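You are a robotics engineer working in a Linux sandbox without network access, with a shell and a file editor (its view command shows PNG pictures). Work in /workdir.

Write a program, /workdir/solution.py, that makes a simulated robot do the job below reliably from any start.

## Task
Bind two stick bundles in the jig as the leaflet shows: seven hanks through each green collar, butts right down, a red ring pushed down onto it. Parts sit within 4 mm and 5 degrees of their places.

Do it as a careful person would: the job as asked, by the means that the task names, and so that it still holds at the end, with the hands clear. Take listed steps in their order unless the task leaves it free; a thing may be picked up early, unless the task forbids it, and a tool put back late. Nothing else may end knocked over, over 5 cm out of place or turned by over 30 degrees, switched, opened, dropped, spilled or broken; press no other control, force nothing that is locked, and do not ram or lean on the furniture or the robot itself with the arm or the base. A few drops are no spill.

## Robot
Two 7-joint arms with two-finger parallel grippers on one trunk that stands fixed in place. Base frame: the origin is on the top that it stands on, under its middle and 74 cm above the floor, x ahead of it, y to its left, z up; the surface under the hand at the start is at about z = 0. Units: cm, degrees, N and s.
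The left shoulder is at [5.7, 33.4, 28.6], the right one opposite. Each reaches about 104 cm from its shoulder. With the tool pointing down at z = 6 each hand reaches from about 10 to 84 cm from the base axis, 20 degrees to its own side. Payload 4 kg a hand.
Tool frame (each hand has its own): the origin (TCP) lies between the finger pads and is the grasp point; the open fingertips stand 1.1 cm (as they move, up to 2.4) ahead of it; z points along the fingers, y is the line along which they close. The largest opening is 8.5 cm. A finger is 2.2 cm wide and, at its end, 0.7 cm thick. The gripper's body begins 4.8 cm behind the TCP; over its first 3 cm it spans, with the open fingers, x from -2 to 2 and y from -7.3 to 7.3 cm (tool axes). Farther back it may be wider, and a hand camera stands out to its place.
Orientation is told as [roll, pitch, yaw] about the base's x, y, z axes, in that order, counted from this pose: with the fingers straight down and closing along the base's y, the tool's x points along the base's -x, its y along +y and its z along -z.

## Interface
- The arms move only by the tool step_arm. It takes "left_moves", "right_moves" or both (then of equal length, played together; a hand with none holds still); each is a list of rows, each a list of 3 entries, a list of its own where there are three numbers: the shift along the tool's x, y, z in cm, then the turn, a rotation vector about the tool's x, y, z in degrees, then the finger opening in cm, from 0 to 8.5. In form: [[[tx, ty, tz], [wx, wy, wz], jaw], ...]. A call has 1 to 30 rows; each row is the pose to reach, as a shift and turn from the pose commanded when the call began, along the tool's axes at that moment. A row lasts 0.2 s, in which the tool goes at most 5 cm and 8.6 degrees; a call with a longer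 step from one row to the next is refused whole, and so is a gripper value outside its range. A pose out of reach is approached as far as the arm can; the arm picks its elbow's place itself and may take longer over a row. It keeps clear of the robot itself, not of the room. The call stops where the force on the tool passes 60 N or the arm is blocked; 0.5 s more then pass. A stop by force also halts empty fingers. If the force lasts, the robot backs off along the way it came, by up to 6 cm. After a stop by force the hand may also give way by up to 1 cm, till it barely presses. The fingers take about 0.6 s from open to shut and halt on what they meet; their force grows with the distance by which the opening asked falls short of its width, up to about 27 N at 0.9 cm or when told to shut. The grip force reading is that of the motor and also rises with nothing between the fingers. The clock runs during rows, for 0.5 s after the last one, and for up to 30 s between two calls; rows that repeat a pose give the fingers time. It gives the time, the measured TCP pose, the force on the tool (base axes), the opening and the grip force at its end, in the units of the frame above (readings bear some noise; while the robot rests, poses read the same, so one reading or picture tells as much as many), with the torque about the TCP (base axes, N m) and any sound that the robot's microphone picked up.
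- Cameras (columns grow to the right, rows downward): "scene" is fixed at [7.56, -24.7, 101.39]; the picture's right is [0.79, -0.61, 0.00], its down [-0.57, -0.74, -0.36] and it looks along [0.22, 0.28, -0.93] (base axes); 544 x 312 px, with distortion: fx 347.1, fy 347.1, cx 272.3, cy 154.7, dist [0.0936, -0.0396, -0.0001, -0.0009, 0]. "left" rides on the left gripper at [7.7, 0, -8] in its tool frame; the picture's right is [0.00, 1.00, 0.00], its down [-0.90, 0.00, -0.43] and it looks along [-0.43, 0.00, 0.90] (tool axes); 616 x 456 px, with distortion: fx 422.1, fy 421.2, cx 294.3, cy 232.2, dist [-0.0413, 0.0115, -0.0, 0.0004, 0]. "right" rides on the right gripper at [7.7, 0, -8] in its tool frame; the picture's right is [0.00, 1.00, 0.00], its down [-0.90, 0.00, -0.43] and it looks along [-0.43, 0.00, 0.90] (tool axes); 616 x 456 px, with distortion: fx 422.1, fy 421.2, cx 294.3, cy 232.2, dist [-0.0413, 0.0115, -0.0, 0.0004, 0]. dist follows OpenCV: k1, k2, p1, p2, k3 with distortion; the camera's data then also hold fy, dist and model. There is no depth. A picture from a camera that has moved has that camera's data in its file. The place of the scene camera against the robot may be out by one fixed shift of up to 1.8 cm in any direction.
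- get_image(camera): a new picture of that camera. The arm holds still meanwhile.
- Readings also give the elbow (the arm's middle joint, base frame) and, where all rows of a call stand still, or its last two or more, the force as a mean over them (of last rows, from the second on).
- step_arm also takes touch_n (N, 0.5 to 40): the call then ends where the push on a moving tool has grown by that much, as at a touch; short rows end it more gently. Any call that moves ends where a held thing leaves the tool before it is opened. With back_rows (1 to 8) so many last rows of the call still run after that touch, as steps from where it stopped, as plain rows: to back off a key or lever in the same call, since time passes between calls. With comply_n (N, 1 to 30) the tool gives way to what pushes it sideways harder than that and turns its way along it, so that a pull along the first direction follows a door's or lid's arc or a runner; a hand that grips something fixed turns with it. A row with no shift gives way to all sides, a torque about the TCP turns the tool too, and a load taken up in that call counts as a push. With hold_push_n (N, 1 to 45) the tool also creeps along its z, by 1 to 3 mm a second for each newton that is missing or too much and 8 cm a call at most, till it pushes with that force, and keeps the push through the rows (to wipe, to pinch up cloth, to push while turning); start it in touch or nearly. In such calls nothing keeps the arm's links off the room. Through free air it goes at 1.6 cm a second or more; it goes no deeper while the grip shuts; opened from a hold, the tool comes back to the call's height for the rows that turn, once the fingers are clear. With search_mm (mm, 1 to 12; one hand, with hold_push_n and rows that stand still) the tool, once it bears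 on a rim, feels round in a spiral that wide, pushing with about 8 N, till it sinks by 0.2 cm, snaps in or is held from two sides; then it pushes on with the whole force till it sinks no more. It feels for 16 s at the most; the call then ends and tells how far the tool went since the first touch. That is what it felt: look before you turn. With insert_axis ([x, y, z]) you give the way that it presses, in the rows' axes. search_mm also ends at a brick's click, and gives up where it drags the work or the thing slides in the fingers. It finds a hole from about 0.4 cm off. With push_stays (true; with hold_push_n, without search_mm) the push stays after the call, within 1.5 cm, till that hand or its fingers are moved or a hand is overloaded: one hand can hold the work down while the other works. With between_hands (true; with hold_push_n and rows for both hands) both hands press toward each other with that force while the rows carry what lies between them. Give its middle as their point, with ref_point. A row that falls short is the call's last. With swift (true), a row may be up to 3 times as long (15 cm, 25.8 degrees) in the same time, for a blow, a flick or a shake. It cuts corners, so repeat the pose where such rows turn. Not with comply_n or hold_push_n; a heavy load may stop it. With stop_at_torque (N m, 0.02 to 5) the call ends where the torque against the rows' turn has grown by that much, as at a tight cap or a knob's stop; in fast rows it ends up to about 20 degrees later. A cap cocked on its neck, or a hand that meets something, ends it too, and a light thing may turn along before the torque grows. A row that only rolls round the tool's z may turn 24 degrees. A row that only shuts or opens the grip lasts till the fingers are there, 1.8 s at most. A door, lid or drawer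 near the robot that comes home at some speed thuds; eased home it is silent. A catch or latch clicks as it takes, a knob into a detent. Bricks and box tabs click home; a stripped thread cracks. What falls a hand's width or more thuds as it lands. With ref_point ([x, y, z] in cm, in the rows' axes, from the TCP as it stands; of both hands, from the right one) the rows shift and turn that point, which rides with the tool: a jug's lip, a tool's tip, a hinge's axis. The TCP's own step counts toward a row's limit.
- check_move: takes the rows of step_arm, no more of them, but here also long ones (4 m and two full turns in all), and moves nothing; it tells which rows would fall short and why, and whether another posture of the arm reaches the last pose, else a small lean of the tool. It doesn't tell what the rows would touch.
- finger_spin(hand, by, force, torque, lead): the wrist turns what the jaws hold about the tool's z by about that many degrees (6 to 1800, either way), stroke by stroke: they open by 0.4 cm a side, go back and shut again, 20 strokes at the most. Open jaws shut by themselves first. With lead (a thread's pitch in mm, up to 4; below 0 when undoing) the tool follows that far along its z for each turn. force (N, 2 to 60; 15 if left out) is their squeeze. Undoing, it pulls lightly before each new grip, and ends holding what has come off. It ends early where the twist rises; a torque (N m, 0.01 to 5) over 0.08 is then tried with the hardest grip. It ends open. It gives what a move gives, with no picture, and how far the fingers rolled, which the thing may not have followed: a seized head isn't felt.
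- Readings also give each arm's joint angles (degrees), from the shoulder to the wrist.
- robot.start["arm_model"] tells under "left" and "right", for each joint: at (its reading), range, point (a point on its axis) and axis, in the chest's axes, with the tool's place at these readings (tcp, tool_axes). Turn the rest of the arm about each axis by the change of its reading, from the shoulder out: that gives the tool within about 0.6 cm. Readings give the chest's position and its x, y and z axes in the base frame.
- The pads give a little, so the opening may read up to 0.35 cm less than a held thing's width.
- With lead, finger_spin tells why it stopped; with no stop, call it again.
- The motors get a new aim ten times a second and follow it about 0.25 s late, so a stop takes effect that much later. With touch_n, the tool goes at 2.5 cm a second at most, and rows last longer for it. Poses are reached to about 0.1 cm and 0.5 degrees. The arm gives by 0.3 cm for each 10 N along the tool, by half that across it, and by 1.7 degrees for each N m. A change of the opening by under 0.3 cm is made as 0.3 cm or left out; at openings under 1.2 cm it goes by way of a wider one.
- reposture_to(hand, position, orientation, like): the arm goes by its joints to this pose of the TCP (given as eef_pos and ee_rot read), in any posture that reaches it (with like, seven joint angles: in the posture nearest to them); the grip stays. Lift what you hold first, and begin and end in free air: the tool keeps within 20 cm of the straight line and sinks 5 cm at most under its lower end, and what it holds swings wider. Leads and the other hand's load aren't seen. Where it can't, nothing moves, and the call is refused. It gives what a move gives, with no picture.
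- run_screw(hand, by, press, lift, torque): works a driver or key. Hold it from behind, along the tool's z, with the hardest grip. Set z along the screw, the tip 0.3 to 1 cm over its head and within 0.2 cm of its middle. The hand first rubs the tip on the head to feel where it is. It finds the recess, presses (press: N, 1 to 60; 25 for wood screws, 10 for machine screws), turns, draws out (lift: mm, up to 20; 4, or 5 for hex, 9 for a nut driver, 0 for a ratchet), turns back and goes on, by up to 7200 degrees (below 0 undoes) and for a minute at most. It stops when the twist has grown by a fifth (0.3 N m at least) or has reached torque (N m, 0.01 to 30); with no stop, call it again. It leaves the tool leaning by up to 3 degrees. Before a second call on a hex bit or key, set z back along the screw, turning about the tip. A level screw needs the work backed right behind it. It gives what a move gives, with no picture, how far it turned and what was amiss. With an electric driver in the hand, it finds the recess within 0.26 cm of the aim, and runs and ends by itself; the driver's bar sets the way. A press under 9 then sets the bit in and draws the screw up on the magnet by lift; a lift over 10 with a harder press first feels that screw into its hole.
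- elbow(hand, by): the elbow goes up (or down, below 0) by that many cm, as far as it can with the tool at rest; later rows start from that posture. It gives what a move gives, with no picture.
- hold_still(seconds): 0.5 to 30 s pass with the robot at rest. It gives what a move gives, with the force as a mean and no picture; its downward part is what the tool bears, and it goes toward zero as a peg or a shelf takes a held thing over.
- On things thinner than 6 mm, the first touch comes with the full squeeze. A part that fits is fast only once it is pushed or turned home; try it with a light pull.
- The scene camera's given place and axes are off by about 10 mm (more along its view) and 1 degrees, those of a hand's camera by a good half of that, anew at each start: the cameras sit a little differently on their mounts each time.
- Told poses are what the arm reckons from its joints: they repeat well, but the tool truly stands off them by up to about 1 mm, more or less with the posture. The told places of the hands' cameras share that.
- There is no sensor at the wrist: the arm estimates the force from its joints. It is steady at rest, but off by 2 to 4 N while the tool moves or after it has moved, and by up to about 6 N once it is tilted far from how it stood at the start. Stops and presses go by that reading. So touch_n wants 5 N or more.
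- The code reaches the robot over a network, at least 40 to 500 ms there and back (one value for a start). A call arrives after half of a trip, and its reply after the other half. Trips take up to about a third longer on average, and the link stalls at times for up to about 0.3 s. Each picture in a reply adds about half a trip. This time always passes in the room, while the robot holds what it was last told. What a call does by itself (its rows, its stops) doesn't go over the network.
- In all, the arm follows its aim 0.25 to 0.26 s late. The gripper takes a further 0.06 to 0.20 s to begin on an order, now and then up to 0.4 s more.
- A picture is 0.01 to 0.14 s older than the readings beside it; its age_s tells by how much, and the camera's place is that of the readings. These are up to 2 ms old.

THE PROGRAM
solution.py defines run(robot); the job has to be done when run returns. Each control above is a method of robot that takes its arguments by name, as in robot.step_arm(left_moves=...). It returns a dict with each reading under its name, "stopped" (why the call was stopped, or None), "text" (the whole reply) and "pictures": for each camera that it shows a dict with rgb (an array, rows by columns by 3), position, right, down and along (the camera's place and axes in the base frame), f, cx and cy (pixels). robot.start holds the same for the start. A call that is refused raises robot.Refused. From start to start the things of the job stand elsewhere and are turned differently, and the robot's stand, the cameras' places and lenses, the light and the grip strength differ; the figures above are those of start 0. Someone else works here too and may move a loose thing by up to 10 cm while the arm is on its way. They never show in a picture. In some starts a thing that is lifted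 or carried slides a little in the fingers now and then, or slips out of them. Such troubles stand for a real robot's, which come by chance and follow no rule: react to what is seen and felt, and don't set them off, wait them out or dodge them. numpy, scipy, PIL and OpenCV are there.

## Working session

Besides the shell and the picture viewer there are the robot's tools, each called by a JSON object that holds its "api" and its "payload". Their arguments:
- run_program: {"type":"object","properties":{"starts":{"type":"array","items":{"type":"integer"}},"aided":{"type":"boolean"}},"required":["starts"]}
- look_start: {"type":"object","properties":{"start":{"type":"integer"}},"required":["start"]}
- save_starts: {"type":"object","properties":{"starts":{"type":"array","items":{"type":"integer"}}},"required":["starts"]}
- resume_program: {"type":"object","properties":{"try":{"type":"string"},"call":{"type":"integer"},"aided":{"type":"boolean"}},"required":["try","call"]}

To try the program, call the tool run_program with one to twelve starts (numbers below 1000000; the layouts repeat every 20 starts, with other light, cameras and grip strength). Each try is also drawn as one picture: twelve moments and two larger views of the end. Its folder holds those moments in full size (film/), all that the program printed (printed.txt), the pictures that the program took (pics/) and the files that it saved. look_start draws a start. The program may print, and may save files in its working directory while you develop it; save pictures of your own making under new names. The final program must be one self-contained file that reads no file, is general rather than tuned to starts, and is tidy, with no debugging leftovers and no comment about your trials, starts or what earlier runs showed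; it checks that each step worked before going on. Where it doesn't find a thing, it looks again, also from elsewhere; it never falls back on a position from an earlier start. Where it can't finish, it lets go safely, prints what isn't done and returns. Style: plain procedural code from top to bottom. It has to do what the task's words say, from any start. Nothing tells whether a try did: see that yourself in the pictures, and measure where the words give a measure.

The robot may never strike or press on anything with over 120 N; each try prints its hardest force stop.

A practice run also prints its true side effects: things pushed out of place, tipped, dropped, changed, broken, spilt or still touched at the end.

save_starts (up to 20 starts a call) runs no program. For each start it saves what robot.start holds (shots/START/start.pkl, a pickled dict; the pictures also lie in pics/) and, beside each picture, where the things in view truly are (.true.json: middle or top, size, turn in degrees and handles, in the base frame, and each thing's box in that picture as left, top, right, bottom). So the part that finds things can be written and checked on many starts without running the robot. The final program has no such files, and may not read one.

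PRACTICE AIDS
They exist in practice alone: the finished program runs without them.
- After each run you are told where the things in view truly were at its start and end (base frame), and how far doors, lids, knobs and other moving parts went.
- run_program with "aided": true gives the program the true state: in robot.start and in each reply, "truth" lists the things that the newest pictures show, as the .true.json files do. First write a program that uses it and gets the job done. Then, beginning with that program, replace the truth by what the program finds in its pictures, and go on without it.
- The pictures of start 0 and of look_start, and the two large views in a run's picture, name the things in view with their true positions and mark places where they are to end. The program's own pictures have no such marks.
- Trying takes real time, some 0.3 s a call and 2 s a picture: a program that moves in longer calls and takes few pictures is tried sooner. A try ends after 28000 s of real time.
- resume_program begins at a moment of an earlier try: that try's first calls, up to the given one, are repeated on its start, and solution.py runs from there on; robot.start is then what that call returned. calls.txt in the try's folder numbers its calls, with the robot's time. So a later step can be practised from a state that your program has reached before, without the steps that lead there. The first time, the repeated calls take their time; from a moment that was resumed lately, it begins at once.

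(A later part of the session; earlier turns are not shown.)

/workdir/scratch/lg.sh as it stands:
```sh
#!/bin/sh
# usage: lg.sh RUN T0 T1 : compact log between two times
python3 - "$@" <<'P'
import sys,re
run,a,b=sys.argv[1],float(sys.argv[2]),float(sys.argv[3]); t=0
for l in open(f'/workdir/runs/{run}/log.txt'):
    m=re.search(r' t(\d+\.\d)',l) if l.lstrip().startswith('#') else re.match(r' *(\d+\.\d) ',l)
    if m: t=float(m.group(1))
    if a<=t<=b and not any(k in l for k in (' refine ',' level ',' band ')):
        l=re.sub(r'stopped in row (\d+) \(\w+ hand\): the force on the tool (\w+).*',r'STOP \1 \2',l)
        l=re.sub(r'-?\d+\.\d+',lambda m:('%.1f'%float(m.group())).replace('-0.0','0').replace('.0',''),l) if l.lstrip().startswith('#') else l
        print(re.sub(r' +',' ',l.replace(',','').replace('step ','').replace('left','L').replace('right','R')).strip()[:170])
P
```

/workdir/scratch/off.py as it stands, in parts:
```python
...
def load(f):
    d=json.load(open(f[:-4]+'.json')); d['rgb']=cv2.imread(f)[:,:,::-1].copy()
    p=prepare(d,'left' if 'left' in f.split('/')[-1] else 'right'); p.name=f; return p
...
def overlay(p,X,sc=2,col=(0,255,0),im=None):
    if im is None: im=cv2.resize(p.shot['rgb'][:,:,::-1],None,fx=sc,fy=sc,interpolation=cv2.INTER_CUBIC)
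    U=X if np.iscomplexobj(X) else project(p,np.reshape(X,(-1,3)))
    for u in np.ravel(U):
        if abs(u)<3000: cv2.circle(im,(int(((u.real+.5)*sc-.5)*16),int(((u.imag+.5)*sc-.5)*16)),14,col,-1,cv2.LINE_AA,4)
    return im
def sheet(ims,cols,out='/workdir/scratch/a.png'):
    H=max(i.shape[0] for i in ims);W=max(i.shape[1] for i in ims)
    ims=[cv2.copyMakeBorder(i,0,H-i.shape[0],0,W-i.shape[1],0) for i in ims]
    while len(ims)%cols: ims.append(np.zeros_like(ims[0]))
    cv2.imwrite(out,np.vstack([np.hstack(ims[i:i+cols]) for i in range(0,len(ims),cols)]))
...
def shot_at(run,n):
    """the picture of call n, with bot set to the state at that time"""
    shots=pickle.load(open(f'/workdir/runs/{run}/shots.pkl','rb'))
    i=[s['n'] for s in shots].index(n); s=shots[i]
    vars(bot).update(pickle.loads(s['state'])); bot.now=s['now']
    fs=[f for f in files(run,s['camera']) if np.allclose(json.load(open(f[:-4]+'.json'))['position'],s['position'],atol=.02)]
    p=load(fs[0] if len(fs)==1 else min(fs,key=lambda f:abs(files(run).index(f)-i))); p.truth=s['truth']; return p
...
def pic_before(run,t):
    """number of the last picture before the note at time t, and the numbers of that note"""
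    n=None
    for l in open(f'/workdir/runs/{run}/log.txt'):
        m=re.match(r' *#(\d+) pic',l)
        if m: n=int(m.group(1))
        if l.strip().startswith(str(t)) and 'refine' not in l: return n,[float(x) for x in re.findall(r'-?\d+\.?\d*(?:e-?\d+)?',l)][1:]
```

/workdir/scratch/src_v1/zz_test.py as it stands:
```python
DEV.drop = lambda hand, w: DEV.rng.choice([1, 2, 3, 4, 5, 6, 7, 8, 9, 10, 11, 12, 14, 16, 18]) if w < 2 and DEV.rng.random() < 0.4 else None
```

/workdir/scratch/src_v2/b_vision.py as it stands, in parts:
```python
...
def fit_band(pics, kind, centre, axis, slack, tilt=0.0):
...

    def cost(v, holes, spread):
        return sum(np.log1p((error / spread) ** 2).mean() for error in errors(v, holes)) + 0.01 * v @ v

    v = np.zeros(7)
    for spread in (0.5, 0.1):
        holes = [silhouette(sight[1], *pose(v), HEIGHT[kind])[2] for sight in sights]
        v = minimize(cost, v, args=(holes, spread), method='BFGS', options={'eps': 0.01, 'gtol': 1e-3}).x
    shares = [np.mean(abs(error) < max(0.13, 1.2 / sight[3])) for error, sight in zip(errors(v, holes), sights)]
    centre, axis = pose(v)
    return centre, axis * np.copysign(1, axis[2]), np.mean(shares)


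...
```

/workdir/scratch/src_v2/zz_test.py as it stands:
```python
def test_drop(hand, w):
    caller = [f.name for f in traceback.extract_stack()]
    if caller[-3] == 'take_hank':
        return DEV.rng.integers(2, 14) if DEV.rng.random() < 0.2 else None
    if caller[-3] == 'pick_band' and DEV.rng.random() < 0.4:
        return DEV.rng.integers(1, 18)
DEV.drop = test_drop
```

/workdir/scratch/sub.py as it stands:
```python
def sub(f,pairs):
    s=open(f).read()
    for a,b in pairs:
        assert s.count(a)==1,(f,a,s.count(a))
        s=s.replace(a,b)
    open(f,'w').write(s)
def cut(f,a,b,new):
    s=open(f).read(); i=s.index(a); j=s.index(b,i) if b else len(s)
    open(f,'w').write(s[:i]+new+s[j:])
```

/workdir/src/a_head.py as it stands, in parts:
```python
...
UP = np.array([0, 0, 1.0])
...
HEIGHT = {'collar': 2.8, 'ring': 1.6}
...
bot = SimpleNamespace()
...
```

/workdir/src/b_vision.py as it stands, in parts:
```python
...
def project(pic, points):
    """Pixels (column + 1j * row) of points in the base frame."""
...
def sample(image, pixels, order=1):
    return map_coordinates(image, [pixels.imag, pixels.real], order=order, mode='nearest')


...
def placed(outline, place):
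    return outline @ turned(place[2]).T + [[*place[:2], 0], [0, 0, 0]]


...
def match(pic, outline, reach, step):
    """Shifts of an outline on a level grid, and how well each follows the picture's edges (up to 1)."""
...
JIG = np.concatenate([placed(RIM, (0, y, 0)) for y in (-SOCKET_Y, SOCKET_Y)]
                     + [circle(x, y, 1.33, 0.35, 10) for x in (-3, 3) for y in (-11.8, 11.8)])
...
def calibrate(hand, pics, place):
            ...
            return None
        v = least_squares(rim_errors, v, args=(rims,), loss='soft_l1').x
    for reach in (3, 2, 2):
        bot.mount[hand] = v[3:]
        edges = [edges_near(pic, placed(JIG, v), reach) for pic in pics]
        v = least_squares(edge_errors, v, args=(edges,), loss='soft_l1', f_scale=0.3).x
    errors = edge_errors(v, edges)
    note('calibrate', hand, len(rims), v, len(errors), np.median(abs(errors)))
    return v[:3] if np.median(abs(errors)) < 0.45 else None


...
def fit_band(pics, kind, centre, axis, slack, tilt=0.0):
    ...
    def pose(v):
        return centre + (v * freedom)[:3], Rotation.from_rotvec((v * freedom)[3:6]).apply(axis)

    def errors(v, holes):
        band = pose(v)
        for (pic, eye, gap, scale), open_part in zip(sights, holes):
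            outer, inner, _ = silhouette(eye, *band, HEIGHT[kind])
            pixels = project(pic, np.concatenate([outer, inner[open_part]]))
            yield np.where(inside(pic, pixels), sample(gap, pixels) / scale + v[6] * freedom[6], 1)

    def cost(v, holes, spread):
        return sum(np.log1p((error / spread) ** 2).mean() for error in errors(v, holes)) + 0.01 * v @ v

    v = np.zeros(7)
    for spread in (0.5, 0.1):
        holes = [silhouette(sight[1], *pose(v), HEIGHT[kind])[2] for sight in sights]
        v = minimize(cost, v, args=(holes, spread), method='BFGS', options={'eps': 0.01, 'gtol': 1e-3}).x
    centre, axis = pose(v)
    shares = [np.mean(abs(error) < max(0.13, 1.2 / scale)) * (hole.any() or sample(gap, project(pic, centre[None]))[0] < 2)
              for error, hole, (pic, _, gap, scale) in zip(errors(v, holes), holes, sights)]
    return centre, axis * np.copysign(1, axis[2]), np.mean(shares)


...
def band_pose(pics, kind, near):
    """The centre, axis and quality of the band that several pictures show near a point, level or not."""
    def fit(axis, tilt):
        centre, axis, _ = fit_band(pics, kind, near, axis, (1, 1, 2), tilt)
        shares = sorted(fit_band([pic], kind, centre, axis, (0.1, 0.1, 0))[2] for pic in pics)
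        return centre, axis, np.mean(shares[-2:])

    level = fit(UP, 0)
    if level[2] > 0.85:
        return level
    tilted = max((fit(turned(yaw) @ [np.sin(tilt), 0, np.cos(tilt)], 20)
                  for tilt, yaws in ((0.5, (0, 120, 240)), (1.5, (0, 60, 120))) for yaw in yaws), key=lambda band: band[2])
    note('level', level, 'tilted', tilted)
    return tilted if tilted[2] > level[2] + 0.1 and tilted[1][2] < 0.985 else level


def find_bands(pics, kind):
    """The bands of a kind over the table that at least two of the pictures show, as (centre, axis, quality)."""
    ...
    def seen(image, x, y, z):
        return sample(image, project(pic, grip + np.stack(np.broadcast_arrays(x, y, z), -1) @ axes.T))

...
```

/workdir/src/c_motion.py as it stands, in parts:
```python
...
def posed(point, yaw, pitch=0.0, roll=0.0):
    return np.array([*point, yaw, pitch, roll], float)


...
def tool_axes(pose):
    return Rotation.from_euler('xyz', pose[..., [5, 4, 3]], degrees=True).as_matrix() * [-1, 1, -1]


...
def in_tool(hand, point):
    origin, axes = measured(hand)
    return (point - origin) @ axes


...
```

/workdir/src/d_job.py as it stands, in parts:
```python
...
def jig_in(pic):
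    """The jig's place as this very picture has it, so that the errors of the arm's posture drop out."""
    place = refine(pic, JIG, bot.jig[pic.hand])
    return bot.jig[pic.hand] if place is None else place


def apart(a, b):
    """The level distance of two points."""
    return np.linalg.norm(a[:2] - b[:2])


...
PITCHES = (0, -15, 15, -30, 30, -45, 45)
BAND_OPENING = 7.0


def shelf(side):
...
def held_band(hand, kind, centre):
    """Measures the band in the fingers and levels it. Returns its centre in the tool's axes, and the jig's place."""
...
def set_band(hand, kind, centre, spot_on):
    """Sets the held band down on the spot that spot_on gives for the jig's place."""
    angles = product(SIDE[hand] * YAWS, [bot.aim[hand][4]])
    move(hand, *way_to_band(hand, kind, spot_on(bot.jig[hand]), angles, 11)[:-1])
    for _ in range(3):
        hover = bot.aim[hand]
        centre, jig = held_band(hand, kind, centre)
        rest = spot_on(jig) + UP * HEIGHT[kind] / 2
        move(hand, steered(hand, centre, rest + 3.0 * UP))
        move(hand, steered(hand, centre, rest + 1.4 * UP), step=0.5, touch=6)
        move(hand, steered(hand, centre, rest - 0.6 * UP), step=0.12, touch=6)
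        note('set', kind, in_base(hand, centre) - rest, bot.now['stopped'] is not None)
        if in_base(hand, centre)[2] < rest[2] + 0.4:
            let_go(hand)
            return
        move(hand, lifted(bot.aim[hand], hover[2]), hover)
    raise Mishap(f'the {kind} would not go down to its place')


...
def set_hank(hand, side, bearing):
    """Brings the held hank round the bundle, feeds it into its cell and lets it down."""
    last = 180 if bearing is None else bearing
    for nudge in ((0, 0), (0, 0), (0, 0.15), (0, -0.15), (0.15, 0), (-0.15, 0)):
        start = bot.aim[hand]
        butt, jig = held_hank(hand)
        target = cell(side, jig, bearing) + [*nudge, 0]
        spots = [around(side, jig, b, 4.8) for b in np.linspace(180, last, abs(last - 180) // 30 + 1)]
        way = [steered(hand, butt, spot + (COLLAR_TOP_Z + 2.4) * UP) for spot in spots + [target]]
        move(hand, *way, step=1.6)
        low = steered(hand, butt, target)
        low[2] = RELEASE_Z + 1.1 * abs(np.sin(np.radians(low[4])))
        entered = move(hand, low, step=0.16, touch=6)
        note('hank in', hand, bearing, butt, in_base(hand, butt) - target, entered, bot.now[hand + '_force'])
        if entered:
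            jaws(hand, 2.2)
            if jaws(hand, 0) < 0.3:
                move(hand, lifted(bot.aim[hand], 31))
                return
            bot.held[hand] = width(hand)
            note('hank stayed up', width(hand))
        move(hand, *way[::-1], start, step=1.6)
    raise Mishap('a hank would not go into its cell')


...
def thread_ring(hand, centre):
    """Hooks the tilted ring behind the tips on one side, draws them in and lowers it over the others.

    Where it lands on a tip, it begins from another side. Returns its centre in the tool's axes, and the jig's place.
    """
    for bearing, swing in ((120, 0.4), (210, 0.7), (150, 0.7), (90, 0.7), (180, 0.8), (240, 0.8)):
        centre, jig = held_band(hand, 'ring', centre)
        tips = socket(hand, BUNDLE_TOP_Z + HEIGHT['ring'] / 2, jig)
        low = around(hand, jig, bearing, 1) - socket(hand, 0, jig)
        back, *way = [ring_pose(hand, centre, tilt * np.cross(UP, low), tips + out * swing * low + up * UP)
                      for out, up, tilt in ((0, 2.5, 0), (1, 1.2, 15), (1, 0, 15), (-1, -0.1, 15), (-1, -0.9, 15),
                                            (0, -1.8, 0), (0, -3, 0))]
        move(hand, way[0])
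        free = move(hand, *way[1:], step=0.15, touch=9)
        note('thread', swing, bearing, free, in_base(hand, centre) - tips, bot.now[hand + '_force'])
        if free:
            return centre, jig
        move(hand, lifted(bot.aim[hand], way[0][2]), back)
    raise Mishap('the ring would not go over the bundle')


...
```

{"api": "resume_program", "payload": {"try": "024_start129", "call": 356}}

```text
start 129: the program ran to its end; ended at 913 s after 133 calls; force stops 0; side effects: none; picture: runs/027_start129/film.png
truly, at the start (base frame, cm): palm stick hank middle [42.6, 44.5, 13.3], turned -90.0 degrees; palm stick hank middle [42.6, 39.5, 13.3], turned -90.0 degrees; palm stick hank middle [42.6, 34.5, 13.3], turned -90.0 degrees; palm stick hank middle [42.6, 29.5, 13.3], turned -90.0 degrees; palm stick hank middle [37.6, 42.0, 13.3], turned -90.0 degrees; palm stick hank middle [37.6, 37.0, 13.3], turned -90.0 degrees; palm stick hank middle [37.6, 32.0, 13.3], turned -90.0 degrees; green raffia collar middle [20.7, 14.5, 1.4], turned 12.0 degrees; red raffia ring middle [26.3, 38.0, 0.8], turned 51.0 degrees; palm stick hank middle [42.6, -7.5, 13.3], turned -90.0 degrees; palm stick hank middle [42.6, -12.5, 13.3], turned -90.0 degrees; palm stick hank middle [42.6, -17.5, 13.3], turned -90.0 degrees; palm stick hank middle [42.6, -22.5, 13.3], turned -90.0 degrees; palm stick hank middle [37.6, -10.0, 13.3], turned -90.0 degrees; palm stick hank middle [37.6, -15.0, 13.3], turned -90.0 degrees; palm stick hank middle [37.6, -20.0, 13.3], turned -90.0 degrees
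truly, at the end (base frame, cm): palm stick hank middle [33.3, 18.7, 13.7], turned -92.0 degrees; palm stick hank middle [34.5, 19.4, 13.7], turned -92.0 degrees; palm stick hank middle [35.6, 18.7, 13.7], turned -89.0 degrees; palm stick hank middle [34.5, 18.0, 13.7], turned -90.0 degrees; palm stick hank middle [33.3, 17.3, 13.7], turned -90.0 degrees; palm stick hank middle [35.7, 17.3, 13.7], turned -60.0 degrees; green raffia collar middle [34.5, 18.0, 4.8], turned 13.0 degrees; red raffia ring middle [34.5, 18.0, 7.0], turned -4.0 degrees; palm stick hank middle [34.5, 4.0, 13.7], turned -90.0 degrees; palm stick hank middle [35.7, 3.3, 13.7], turned -90.0 degrees; palm stick hank middle [33.4, 3.4, 13.7], turned -88.0 degrees; palm stick hank middle [35.7, 4.7, 13.7], turned -90.0 degrees; palm stick hank middle [34.5, 5.4, 13.7], turned -90.0 degrees; palm stick hank middle [33.3, 4.7, 13.7], turned -90.0 degrees; green raffia collar middle [34.5, 4.0, 4.8], turned 32.0 degrees; red raffia ring middle [34.6, 4.1, 7.0], turned -61.0 degrees
```

```bash
cd /workdir; grep -h "thread\|MISHAP\|ring down\|ASTRAY\|held ring" runs/027*/log.txt | cut -c1-120
```

```text
 723.8 held ring [ 0.03 -0.04  2.12] -0.16 0.72
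 750.9 held ring [-0.85  0.09  1.78] 1.98 0.74
 757.0 thread 0.4 120 False [ 0.25  0.36 -0.12] [0.7, -0.4, 1.2]
 758.2 held ring [-0.85  0.1   1.87] 5.75 0.78
 771.3 thread 0.7 210 True [ 0.   -0.03 -3.01] [1.8, -0.5, 0.1]
 782.6 ring down [-0.08 -0.07 -0.15] True
 832.9 held ring [-0.01 -0.15  1.69] -0.82 0.55
 859.1 held ring [-0.85 -0.15  1.63] 3.16 0.73
 865.7 thread 0.4 120 False [ 0.17 -0.31  0.02] [1.6, 0.7, 0.2]
 867.0 held ring [-0.74 -0.19  1.62] -8.01 0.73
 872.8 thread 0.7 210 False [-0.59 -0.3   0.63] [2.3, 0.1, 0.8]
 875.0 held ring [-0.76 -0.21  1.57] -0.05 0.99
 881.2 thread 0.7 150 False [ 0.19 -0.    0.27] [0.5, 1.3, 4.4]
 882.8 held ring [-0.76 -0.22  1.53] 0.62 1.0
 894.1 thread 0.7 90 True [ 0.04 -0.04 -3.  ] [2.6, 1.6, 0.3]
 904.7 ring down [-0.05  0.04  0.19] True
```

```bash
cd /workdir; python3 - <<'P'
exec(open('scratch/sub.py').read())
sub('src/b_vision.py',[("""    centre, axis = pose(v)
    shares = [np.mean(abs(error) < max(0.13, 1.2 / scale)) * (hole.any() or sample(gap, project(pic, centre[None]))[0] < 2)
              for error, hole, (pic, _, gap, scale) in zip(errors(v, holes), holes, sights)]
    return centre, axis * np.copysign(1, axis[2]), np.mean(shares)
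""","""    middle, normal = pose(v)
    shares = [np.mean(abs(error) < max(0.13, 1.2 / scale))
              if hole.any() or sample(gap, project(pic, middle[None])) < 2 else 0
              for error, hole, (pic, _, gap, scale) in zip(errors(v, holes), holes, sights)]
    return middle, normal * np.copysign(1, normal[2]), np.mean(shares)
""")])
P
python3 - <<'P'
exec(open('/workdir/scratch/off.py').read())
def note(*a): pass
for run in ('024_start130','023_start126','023_start124','023_start128'):
    L=open(f'/workdir/runs/{run}/log.txt').read().split('\n'); seen=[]
    for i,l in enumerate(L):
        if ' band ' in l:
            v=[float(x) for x in re.findall(r'-?\d+\.?\d*',l)]
            if v[10]<1 and v[-1]>0.7 and not any(np.linalg.norm(np.array(v[5:7])-s)<2 for s in seen):
                seen.append(np.array(v[5:7]))
                ns=[int(m.group(1)) for m in (re.match(r' *#(\d+) pic',k) for k in L[:i]) if m][-5:]
                pics=[shot_at(run,n) for n in ns]
                r=[b for b in find_bands(pics,l.split()[2]) if apart(b[0],np.array(v[5:8]))<3]
                print(run,l.split()[2],v[5:8],v[10],v[-1],'->',[(round(float(b[1][2]),2),round(float(b[2]),2)) for b in r])
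rows=[]
for f in sorted(glob.glob('/workdir/runs/02[0-4]*/log.txt')+glob.glob('/workdir/runs/01[4-9]*/log.txt')):
    e=yaw=None; last=None
    for l in open(f):
        v=[float(x) for x in re.findall(r'-?\d+\.?\d*',l)]
        if ' step ' in l: last=v
        w=l.split()
        if 'held collar' in l: e=v[1:4]; yaw=last[7]
        elif len(w)>1 and w[1]=='collar' and e is not None:
            ax=tool_axes(posed(UP,yaw)); rows.append((e[0],e[1],*(np.array(v[1:4])@ax)[:2])); e=None
r=np.array(rows); print(len(r),'std',r.std(0),'mean',r.mean(0)); print('slope y',np.polyfit(r[:,1],r[:,3],1),np.corrcoef(r[:,1],r[:,3])[0,1],'slope x',np.polyfit(r[:,0],r[:,2],1))
P
```

```text
024_start130 collar [27.47, 16.22, 1.65] 0.5 0.84 -> [(0.5, 0.84)]
024_start130 collar [34.58, -6.09, 5.04] 0.9 0.74 -> [(0.9, 0.74)]
023_start126 collar [24.5, -5.89, 4.52] 0.88 0.72 -> [(0.88, 0.72)]
023_start126 ring [6.55, -26.93, 1.75] 0.47 0.91 -> [(0.47, 0.91)]
023_start124 collar [34.71, -10.88, 4.88] 0.6 0.87 -> [(1.0, 0.74)]
023_start128 collar [34.4, -16.0, 5.04] 0.51 0.85 -> [(0.51, 0.85)]
023_start128 collar [34.56, -2.08, 4.89] 0.7 0.75 -> [(0.7, 0.75), (1.0, 0.62)]
023_start128 ring [-7.42, 5.53, 2.21] 0.51 0.74 -> []
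70 std [0.21 0.1  0.06 0.04] mean [ 0.22  0.    0.03 -0.01]
slope y [-0.09 -0.01] -0.23052135740097215 slope x [-0.07  0.05]
```

```bash
cd /workdir; grep -B1 "held collar" runs/024_start135/log.txt | grep refine; grep -h -B1 "held collar" runs/024_start13[0-4]/log.txt | grep refine | awk '{printf "%s %s %s %s %s| ", $3,$4,$5,$6,$7}'; python3 - <<'P'
exec(open('/workdir/scratch/off.py').read())
run='024_start135'; ims=[]
for t in ('152.0','269.7'):
    n,v=pic_before(run,t); p=shot_at(run,n); jig=jig_in(p)
    im=overlay(p,placed(JIG,jig)[:,0],sc=2,col=(0,255,255)); im=overlay(p,placed(JIG,bot.jig['left'])[:,0],sc=2,col=(0,0,255),im=im)
    ims.append(im[100:900,250:950])
sheet(ims,2)
P
```

```text
  98.8 refine [-0.03 -0.02] 103 0.9
 152.0 refine [ 0.   -0.03] 103 0.69
 159.6 refine [-0.   -0.02] 98 0.77
 167.1 refine [-0.01 -0.03] 101 0.72
 269.7 refine [ 0.   -0.05] 100 0.78
[-0.03 0.03] 100 0.93 | [-0. -0.03] 107 0.89 | [0.03 0.06] 112 0.94 | [-0.03 -0.03] 107 0.88 | [0.02 0. ] 114 0.97| [ 0.01 -0.05] 98 0.77| [0.03 0.04] 116 0.95 | [-0.05 -0. ] 98 0.94| [ 0.01 -0. ] 107| [-0.01 -0.07] 108 0.96 | refine [ 0.   -0.03] 103 0.69
refine [ 0.   -0.05] 100 0.78
```

View /workdir/scratch/a.png

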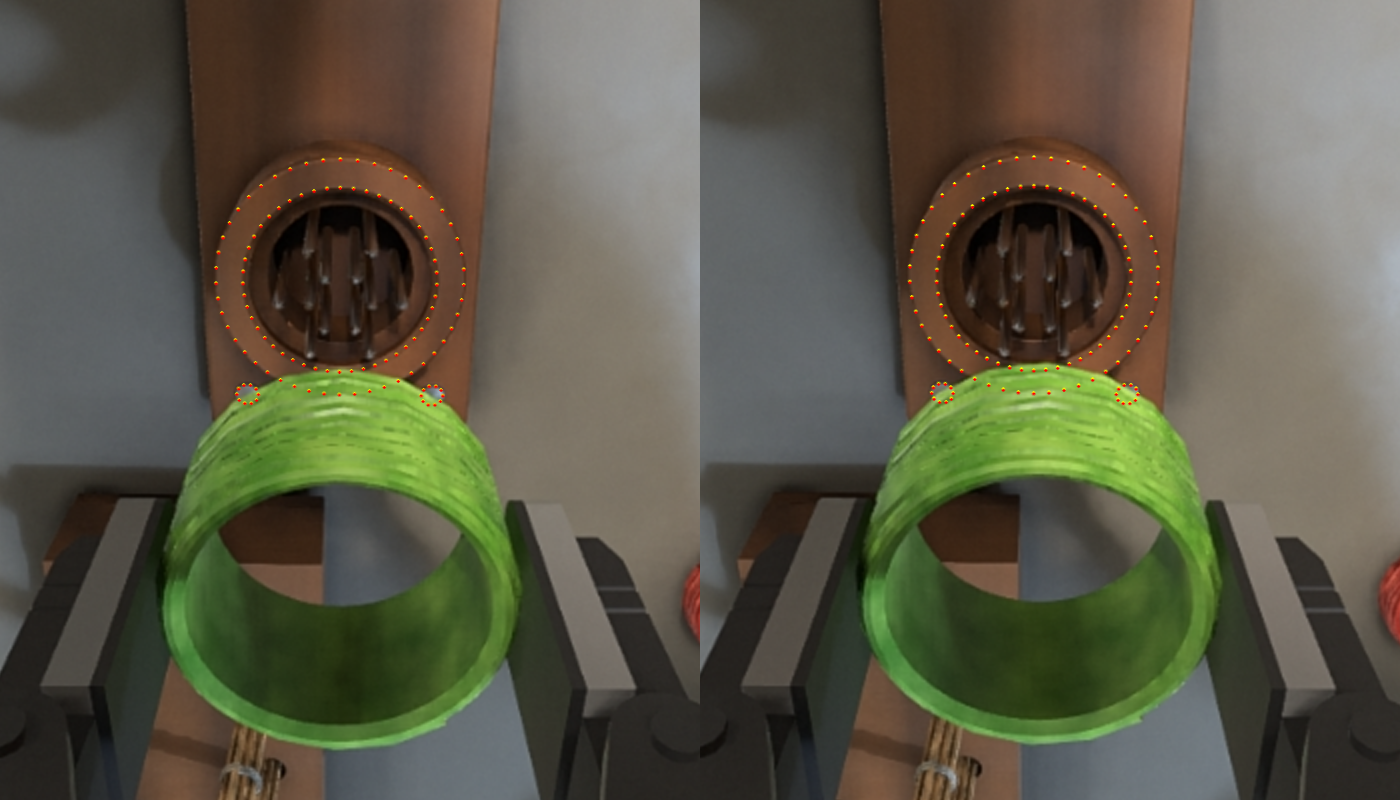

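```bash
cd /workdir; python3 - <<'P'
exec(open('/workdir/scratch/off.py').read())
def note(*a): pass
rows=[]
for d in sorted(glob.glob('/workdir/runs/02[0-3]*')+glob.glob('/workdir/runs/01[6-9]*')):
    run=d.split('/')[-1]
    try: shots={s['n']:s for s in pickle.load(open(d+'/shots.pkl','rb'))}
    except Exception: continue
    n=None
    for l in open(d+'/log.txt'):
        m=re.match(r' *#(\d+) pic',l)
        if m: n=int(m.group(1))
        if ' held ' in l and n in shots and shots[n]['truth']:
            v=[float(x) for x in re.findall(r'-?\d+\.?\d*',l)]; s=shots[n]; kind=l.split()[2]
            bot.now=s['now']; st=pickle.loads(s['state'])
            c=[in_tool(s['camera'],np.array(t['middle'])) for t in s['truth'] if kind in t['name'] and 'middle' in t]
            c=[x for x in c if np.linalg.norm(x)<4]
            if c and v[-1]>0.8: rows.append((kind=='ring',*v[1:4],*c[0],bot.now[s['camera']+'_ee_rot'][1]))
r=np.array(rows); print(len(r), s['truth'][0] if s['truth'] else '')
for k in (0,1):
    q=r[r[:,0]==k]; print('ring' if k else 'collar',len(q),'est y std',q[:,2].std().round(3),'true y std',q[:,5].std().round(3),'err mean',(q[:,1:4]-q[:,4:7]).mean(0),'err std',(q[:,1:4]-q[:,4:7]).std(0),'corr',np.corrcoef(q[:,2],q[:,5])[0,1].round(2))
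P
```

```text
0 {'name': 'palm stick hank', 'centre': [33.3, -1.3, 13.7], 'size': [1.2, 1.2, 25.0], 'yaw': -90.0, 'tilt': 0, 'foot_top_z': [1.2, 26.2]}Traceback (most recent call last):
  File "<stdin>", line 20, in <module>
IndexError: too many indices for array: array is 1-dimensional, but 2 were indexed
```

```bash
cd /workdir; python3 - <<'P'
exec(open('/workdir/scratch/off.py').read())
def note(*a): pass
rows=[]
for d in sorted(glob.glob('/workdir/runs/02[0-3]*')+glob.glob('/workdir/runs/01[6-9]*')):
    run=d.split('/')[-1]
    try: shots={s['n']:s for s in pickle.load(open(d+'/shots.pkl','rb'))}
    except Exception: continue
    n=None
    for l in open(d+'/log.txt'):
        m=re.match(r' *#(\d+) pic',l)
        if m: n=int(m.group(1))
        if ' held ' in l and n in shots and shots[n]['truth']:
            v=[float(x) for x in re.findall(r'-?\d+\.?\d*',l)]; s=shots[n]; kind=l.split()[2]
            bot.now=s['now']
            c=[in_tool(s['camera'],np.array(t['centre'])) for t in s['truth'] if kind in t['name'] and 'centre' in t]
            c=[x for x in c if np.linalg.norm(x)<4]
            if c and v[-1]>0.8: rows.append((kind=='ring',*v[1:4],*c[0],bot.now[s['camera']+'_ee_rot'][1]))
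r=np.array(rows); print(len(r))
for k in (0,1):
    q=r[r[:,0]==k]; print('ring' if k else 'collar',len(q),'est y std',q[:,2].std().round(3),'true y std',q[:,5].std().round(3),'err mean',(q[:,1:4]-q[:,4:7]).mean(0),'err std',(q[:,1:4]-q[:,4:7]).std(0),'corr',np.corrcoef(q[:,2],q[:,5])[0,1].round(2))
P
```

```text
38
collar 21 est y std 0.144 true y std 0.074 err mean [ 0.05  0.04 -0.16] err std [0.24 0.09 0.25] corr 0.84
ring 17 est y std 0.098 true y std 0.07 err mean [-0.04 -0.02  0.05] err std [0.16 0.1  0.18] corr 0.34
```

```bash
cd /workdir; python3 - <<'P'
exec(open('scratch/sub.py').read())
sub('src/b_vision.py',[("""    middle, normal = pose(v)
    shares = [np.mean(abs(error) < max(0.13, 1.2 / scale))
              if hole.any() or sample(gap, project(pic, middle[None])) < 2 else 0
              for error, hole, (pic, _, gap, scale) in zip(errors(v, holes), holes, sights)]
    return middle, normal * np.copysign(1, normal[2]), np.mean(shares)
""","""    shares = [np.mean(abs(error) < max(0.13, 1.2 / sight[3])) for error, sight in zip(errors(v, holes), sights)]
    middle, normal = pose(v)
    return middle, normal * np.copysign(1, normal[2]), np.mean(shares)
"""),
("""    return tilted if tilted[2] > level[2] + 0.1 and tilted[1][2] < 0.985 else level
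""","""    slope = np.hypot(*tilted[1][:2])
    return tilted if slope > 0.17 and tilted[2] > level[2] + 0.08 + 0.17 * slope else level
""")])
sub('src/d_job.py',[("((120, 0.4), (210, 0.7), (150, 0.7), (90, 0.7), (180, 0.8), (240, 0.8))","((120, 0.4), (195, 0.4), (150, 0.7), (210, 0.7), (90, 0.7), (240, 0.5))"),
("""tips + out * swing * low + up * UP)
                      for out, up, tilt in ((0, 2.5, 0), (1, 1.2, 15), (1, 0, 15), (-1, -0.1, 15), (-1, -0.9, 15),
                                            (0, -1.8, 0), (0, -3, 0))]""",
"""tips + out * low + up * UP)
                      for out, up, tilt in ((0, 2.5, 0), (1.1, 1.2, 15), (1.1, 0, 15), (-swing, -0.1, 15),
                                            (-swing, -0.9, 15), (0, -1.8, 0), (0, -3, 0))]"""),
("step=0.15, touch=9)","step=0.15, touch=7)"),
("""    for _ in range(3):
        hover = bot.aim[hand]
        centre, jig = held_band(hand, kind, centre)
        rest = spot_on(jig) + UP * HEIGHT[kind] / 2
""","""    for nudge in NUDGES:
        hover = bot.aim[hand]
        centre, jig = held_band(hand, kind, centre)
        rest = spot_on(jig) + [*nudge, HEIGHT[kind] / 2]
"""),
("for nudge in ((0, 0), (0, 0), (0, 0.15), (0, -0.15), (0.15, 0), (-0.15, 0)):","for nudge in NUDGES:"),
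("BAND_OPENING = 7.0\n","BAND_OPENING = 7.0\nNUDGES = ((0, 0), (0, 0), (0, 0.15), (0, -0.15), (0.15, 0), (-0.15, 0))\n")])
P
./build.sh; grep -h -B1 "band ring .* 6.55" runs/023_start126/log.txt | head -2 | sed 's/array//g; s/np.float64//g; s/  */ /g' | cut -c1-200; grep -h "calibrate" runs/0[12]*/log.txt | awk '{print $NF}' | sort | uniq -c | tr '\n' ' '; sh scratch/lg.sh 024_start136 880 910 | tail -7 | cut -c1-150;  sh scratch/lg.sh 024_start134 163 176 | cut -c1-110
```

```text
1298.7 level (([ 6.93, -26.45, 3.01]), ([0., 0., 1.]), (0.25303030303030305)) tilted (([ 6.55, -26.93, 1.75]), ([ 0.61, -0.64, 0.47]), (0.90625))
1298.7 band ring [ 6.99 -26.36 3. ] 4 [ 6.55 -26.93 1.75] [ 0.61 -0.64 0.47] 0.91
     14 0.2       9 0.21       1 0.22       1 0.23       1 0.24       1 0.28      11 0.29      50 0.3       2 0.31       1 0.39       2 0.4       1 0.49       1 0.53 907.1 CHECK R [ 39.77 -29.56 6.41 -69.96 62. 0. ] R hand would fall short: row 5 6 (row 5: joint 6 7 at its end (1 is at the shoulder); short by 0.3 c
907.1 way R 9 5 34.0 [ 39.77 -29.56 6.41 -69.96 62. 0. ] 12.46
907.1 CHECK R [ 39.77 -29.56 6.41 -69.96 62. 0. ] R hand would fall short: row 5 6 (row 5: joint 6 7 at its end (1 is at the shoulder); short by 2.2 c
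907.1 way R 9 4 13.0 [ 39.41 -29.63 6.41 -89.96 62. 0. ] 13.58
907.1 CHECK R [ 39.41 -29.63 6.41 -89.96 62. 0. ] R hand would fall short: row 4 5 6 (row 4: joint 1 6 at its end (1 is at the shoulder); short by 0.2
907.1 MISHAP fit_ring R there is no clear way to the part
#471 L t909.4 [38 42 44] [0 0 89.9] F[0.3 -0.5 -0.6] w8.5 q[-19 3 -4 79 0 98 106] e[ 8 34 71]
#105 L t163.4 [37.8 5.6 42.2] [0 15.2 89.7] F[-0.5 -1.5 0.7] w7 q[ -98 -20 -101 77 -35 96 82] e[ 7 18 68]
#106 L t166.4 [14.1 9 12.4] [0 -15 89.9] F[2.5 -0.7 0.9] w7 q[ -56 -43 -102 123 -35 64 65] e[-11 10 59]
#107 pic L
166.4 pick collar [14.21 10.48 1.4 ] [0. 0. 1.] [-0.02 0.01 0. ] 0.91
#108 L t167.5 [14.2 10.3 7.1] [0.1 -15 89.9] F[2.3 -0.5 0.2] w7 q[ -65 -43 -116 128 -38 51 66] e[-8 7 59]
#109 L t169.9 [14.2 10.3 4.1] [-0.4 -15 90.1] F[1.1 -0.3 -0.3] w7 q[ -71 -44 -126 130 -40 44 64] e[-5 6 59] ST
#110 L t170.6 [14.1 10.3 4.3] [-0.2 -14.9 90] F[1.3 -0.2 -2] w7 q[ -70 -43 -126 129 -40 44 64] e[-5 6 59]
#111 L t172 [14.2 10.3 4.3] [-0.3 -14.9 90] F[0.9 -1 -0.6] w0 q[ -70 -43 -126 130 -40 44 64] e[-5 6 59]
#112 L t173.3 [14.2 10.3 4.3] [-0.3 -14.9 90] F[1 -0.9 -0.8] w7 q[ -70 -43 -126 130 -40 44 64] e[-5 6 59]
173.3 MISHAP seat_collar L the fingers did not close on the part
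#113 L t175.8 [14.1 10.4 37] [-0.2 -15 89.8] F[0.7 -1 -1.9] w7 q[-33 -13 -90 95 -4 98 34] e[-3 29 70]
```

{"api": "resume_program", "payload": {"try": "024_start129", "call": 356}}

```text
start 129: the program ran to its end; ended at 902 s after 124 calls; force stops 0; side effects: none; picture: runs/028_start129/film.png
truly, at the start (base frame, cm): palm stick hank middle [42.6, 44.5, 13.3], turned -90.0 degrees; palm stick hank middle [42.6, 39.5, 13.3], turned -90.0 degrees; palm stick hank middle [42.6, 34.5, 13.3], turned -90.0 degrees; palm stick hank middle [42.6, 29.5, 13.3], turned -90.0 degrees; palm stick hank middle [37.6, 42.0, 13.3], turned -90.0 degrees; palm stick hank middle [37.6, 37.0, 13.3], turned -90.0 degrees; palm stick hank middle [37.6, 32.0, 13.3], turned -90.0 degrees; green raffia collar middle [20.7, 14.5, 1.4], turned 12.0 degrees; red raffia ring middle [26.3, 38.0, 0.8], turned 51.0 degrees; palm stick hank middle [42.6, -7.5, 13.3], turned -90.0 degrees; palm stick hank middle [42.6, -12.5, 13.3], turned -90.0 degrees; palm stick hank middle [42.6, -17.5, 13.3], turned -90.0 degrees; palm stick hank middle [42.6, -22.5, 13.3], turned -90.0 degrees; palm stick hank middle [37.6, -10.0, 13.3], turned -90.0 degrees; palm stick hank middle [37.6, -15.0, 13.3], turned -90.0 degrees; palm stick hank middle [37.6, -20.0, 13.3], turned -90.0 degrees
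truly, at the end (base frame, cm): palm stick hank middle [33.3, 18.6, 13.7], turned -94.0 degrees; palm stick hank middle [34.5, 19.4, 13.7], turned -90.0 degrees; palm stick hank middle [35.7, 18.7, 13.7], turned -89.0 degrees; palm stick hank middle [34.6, 18.1, 13.7], turned -90.0 degrees; palm stick hank middle [33.5, 17.4, 13.7], turned -92.0 degrees; palm stick hank middle [35.7, 17.4, 13.7], turned -60.0 degrees; green raffia collar middle [34.5, 18.0, 4.8], turned 12.0 degrees; red raffia ring middle [34.6, 18.0, 7.0], turned -4.0 degrees; palm stick hank middle [34.6, 4.1, 13.7], turned -90.0 degrees; palm stick hank middle [35.7, 3.3, 13.7], turned -90.0 degrees; palm stick hank middle [33.4, 3.4, 13.7], turned -88.0 degrees; palm stick hank middle [35.7, 4.7, 13.7], turned -90.0 degrees; palm stick hank middle [34.5, 5.3, 13.7], turned -90.0 degrees; palm stick hank middle [33.4, 4.6, 13.7], turned -90.0 degrees; green raffia collar middle [34.5, 3.9, 4.8], turned 32.0 degrees; red raffia ring middle [34.5, 4.0, 7.0], turned -69.0 degrees
```

```bash
cd /workdir; grep -h "thread\|MISHAP\|ring down\|ASTRAY\|held ring" runs/028*/log.txt | cut -c1-120
```

```text
 721.8 held ring [-0.01 -0.03  2.03] -0.23 1.0
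 749.5 held ring [-0.73  0.02  1.61] 4.43 1.0
 756.8 thread 0.4 120 False [0.09 0.25 0.01] [-0.1, -0.9, 2.0]
 758.8 held ring [-0.85  0.12  2.  ] 1.48 0.98
 771.8 thread 0.4 195 True [ 0.04  0.04 -2.9 ] [1.0, -1.5, -1.9]
 783.1 ring down [-0.06 -0.03 -0.14] True
 835.6 held ring [ 0.07 -0.18  1.64] -1.22 0.99
 862.2 held ring [-0.72 -0.18  1.65] 3.16 1.0
 870.0 thread 0.4 120 False [ 0.15 -0.26  0.08] [1.2, 1.5, 0.1]
 871.2 held ring [-0.75 -0.18  1.63] -0.61 0.98
 883.4 thread 0.4 195 True [ 0.03  0.05 -3.07] [1.9, 0.2, 0.5]
 893.8 ring down [-0.02 -0.02  0.14] True
```

```bash
cd /workdir; sed -i 's/return v\[:3\] if np.median(abs(errors)) < 0.45 else None/return v[:3] if np.median(abs(errors)) < 0.65 else None/' src/b_vision.py; rm src/zz_test.py; ./build.sh
```

```text
(no output)
```

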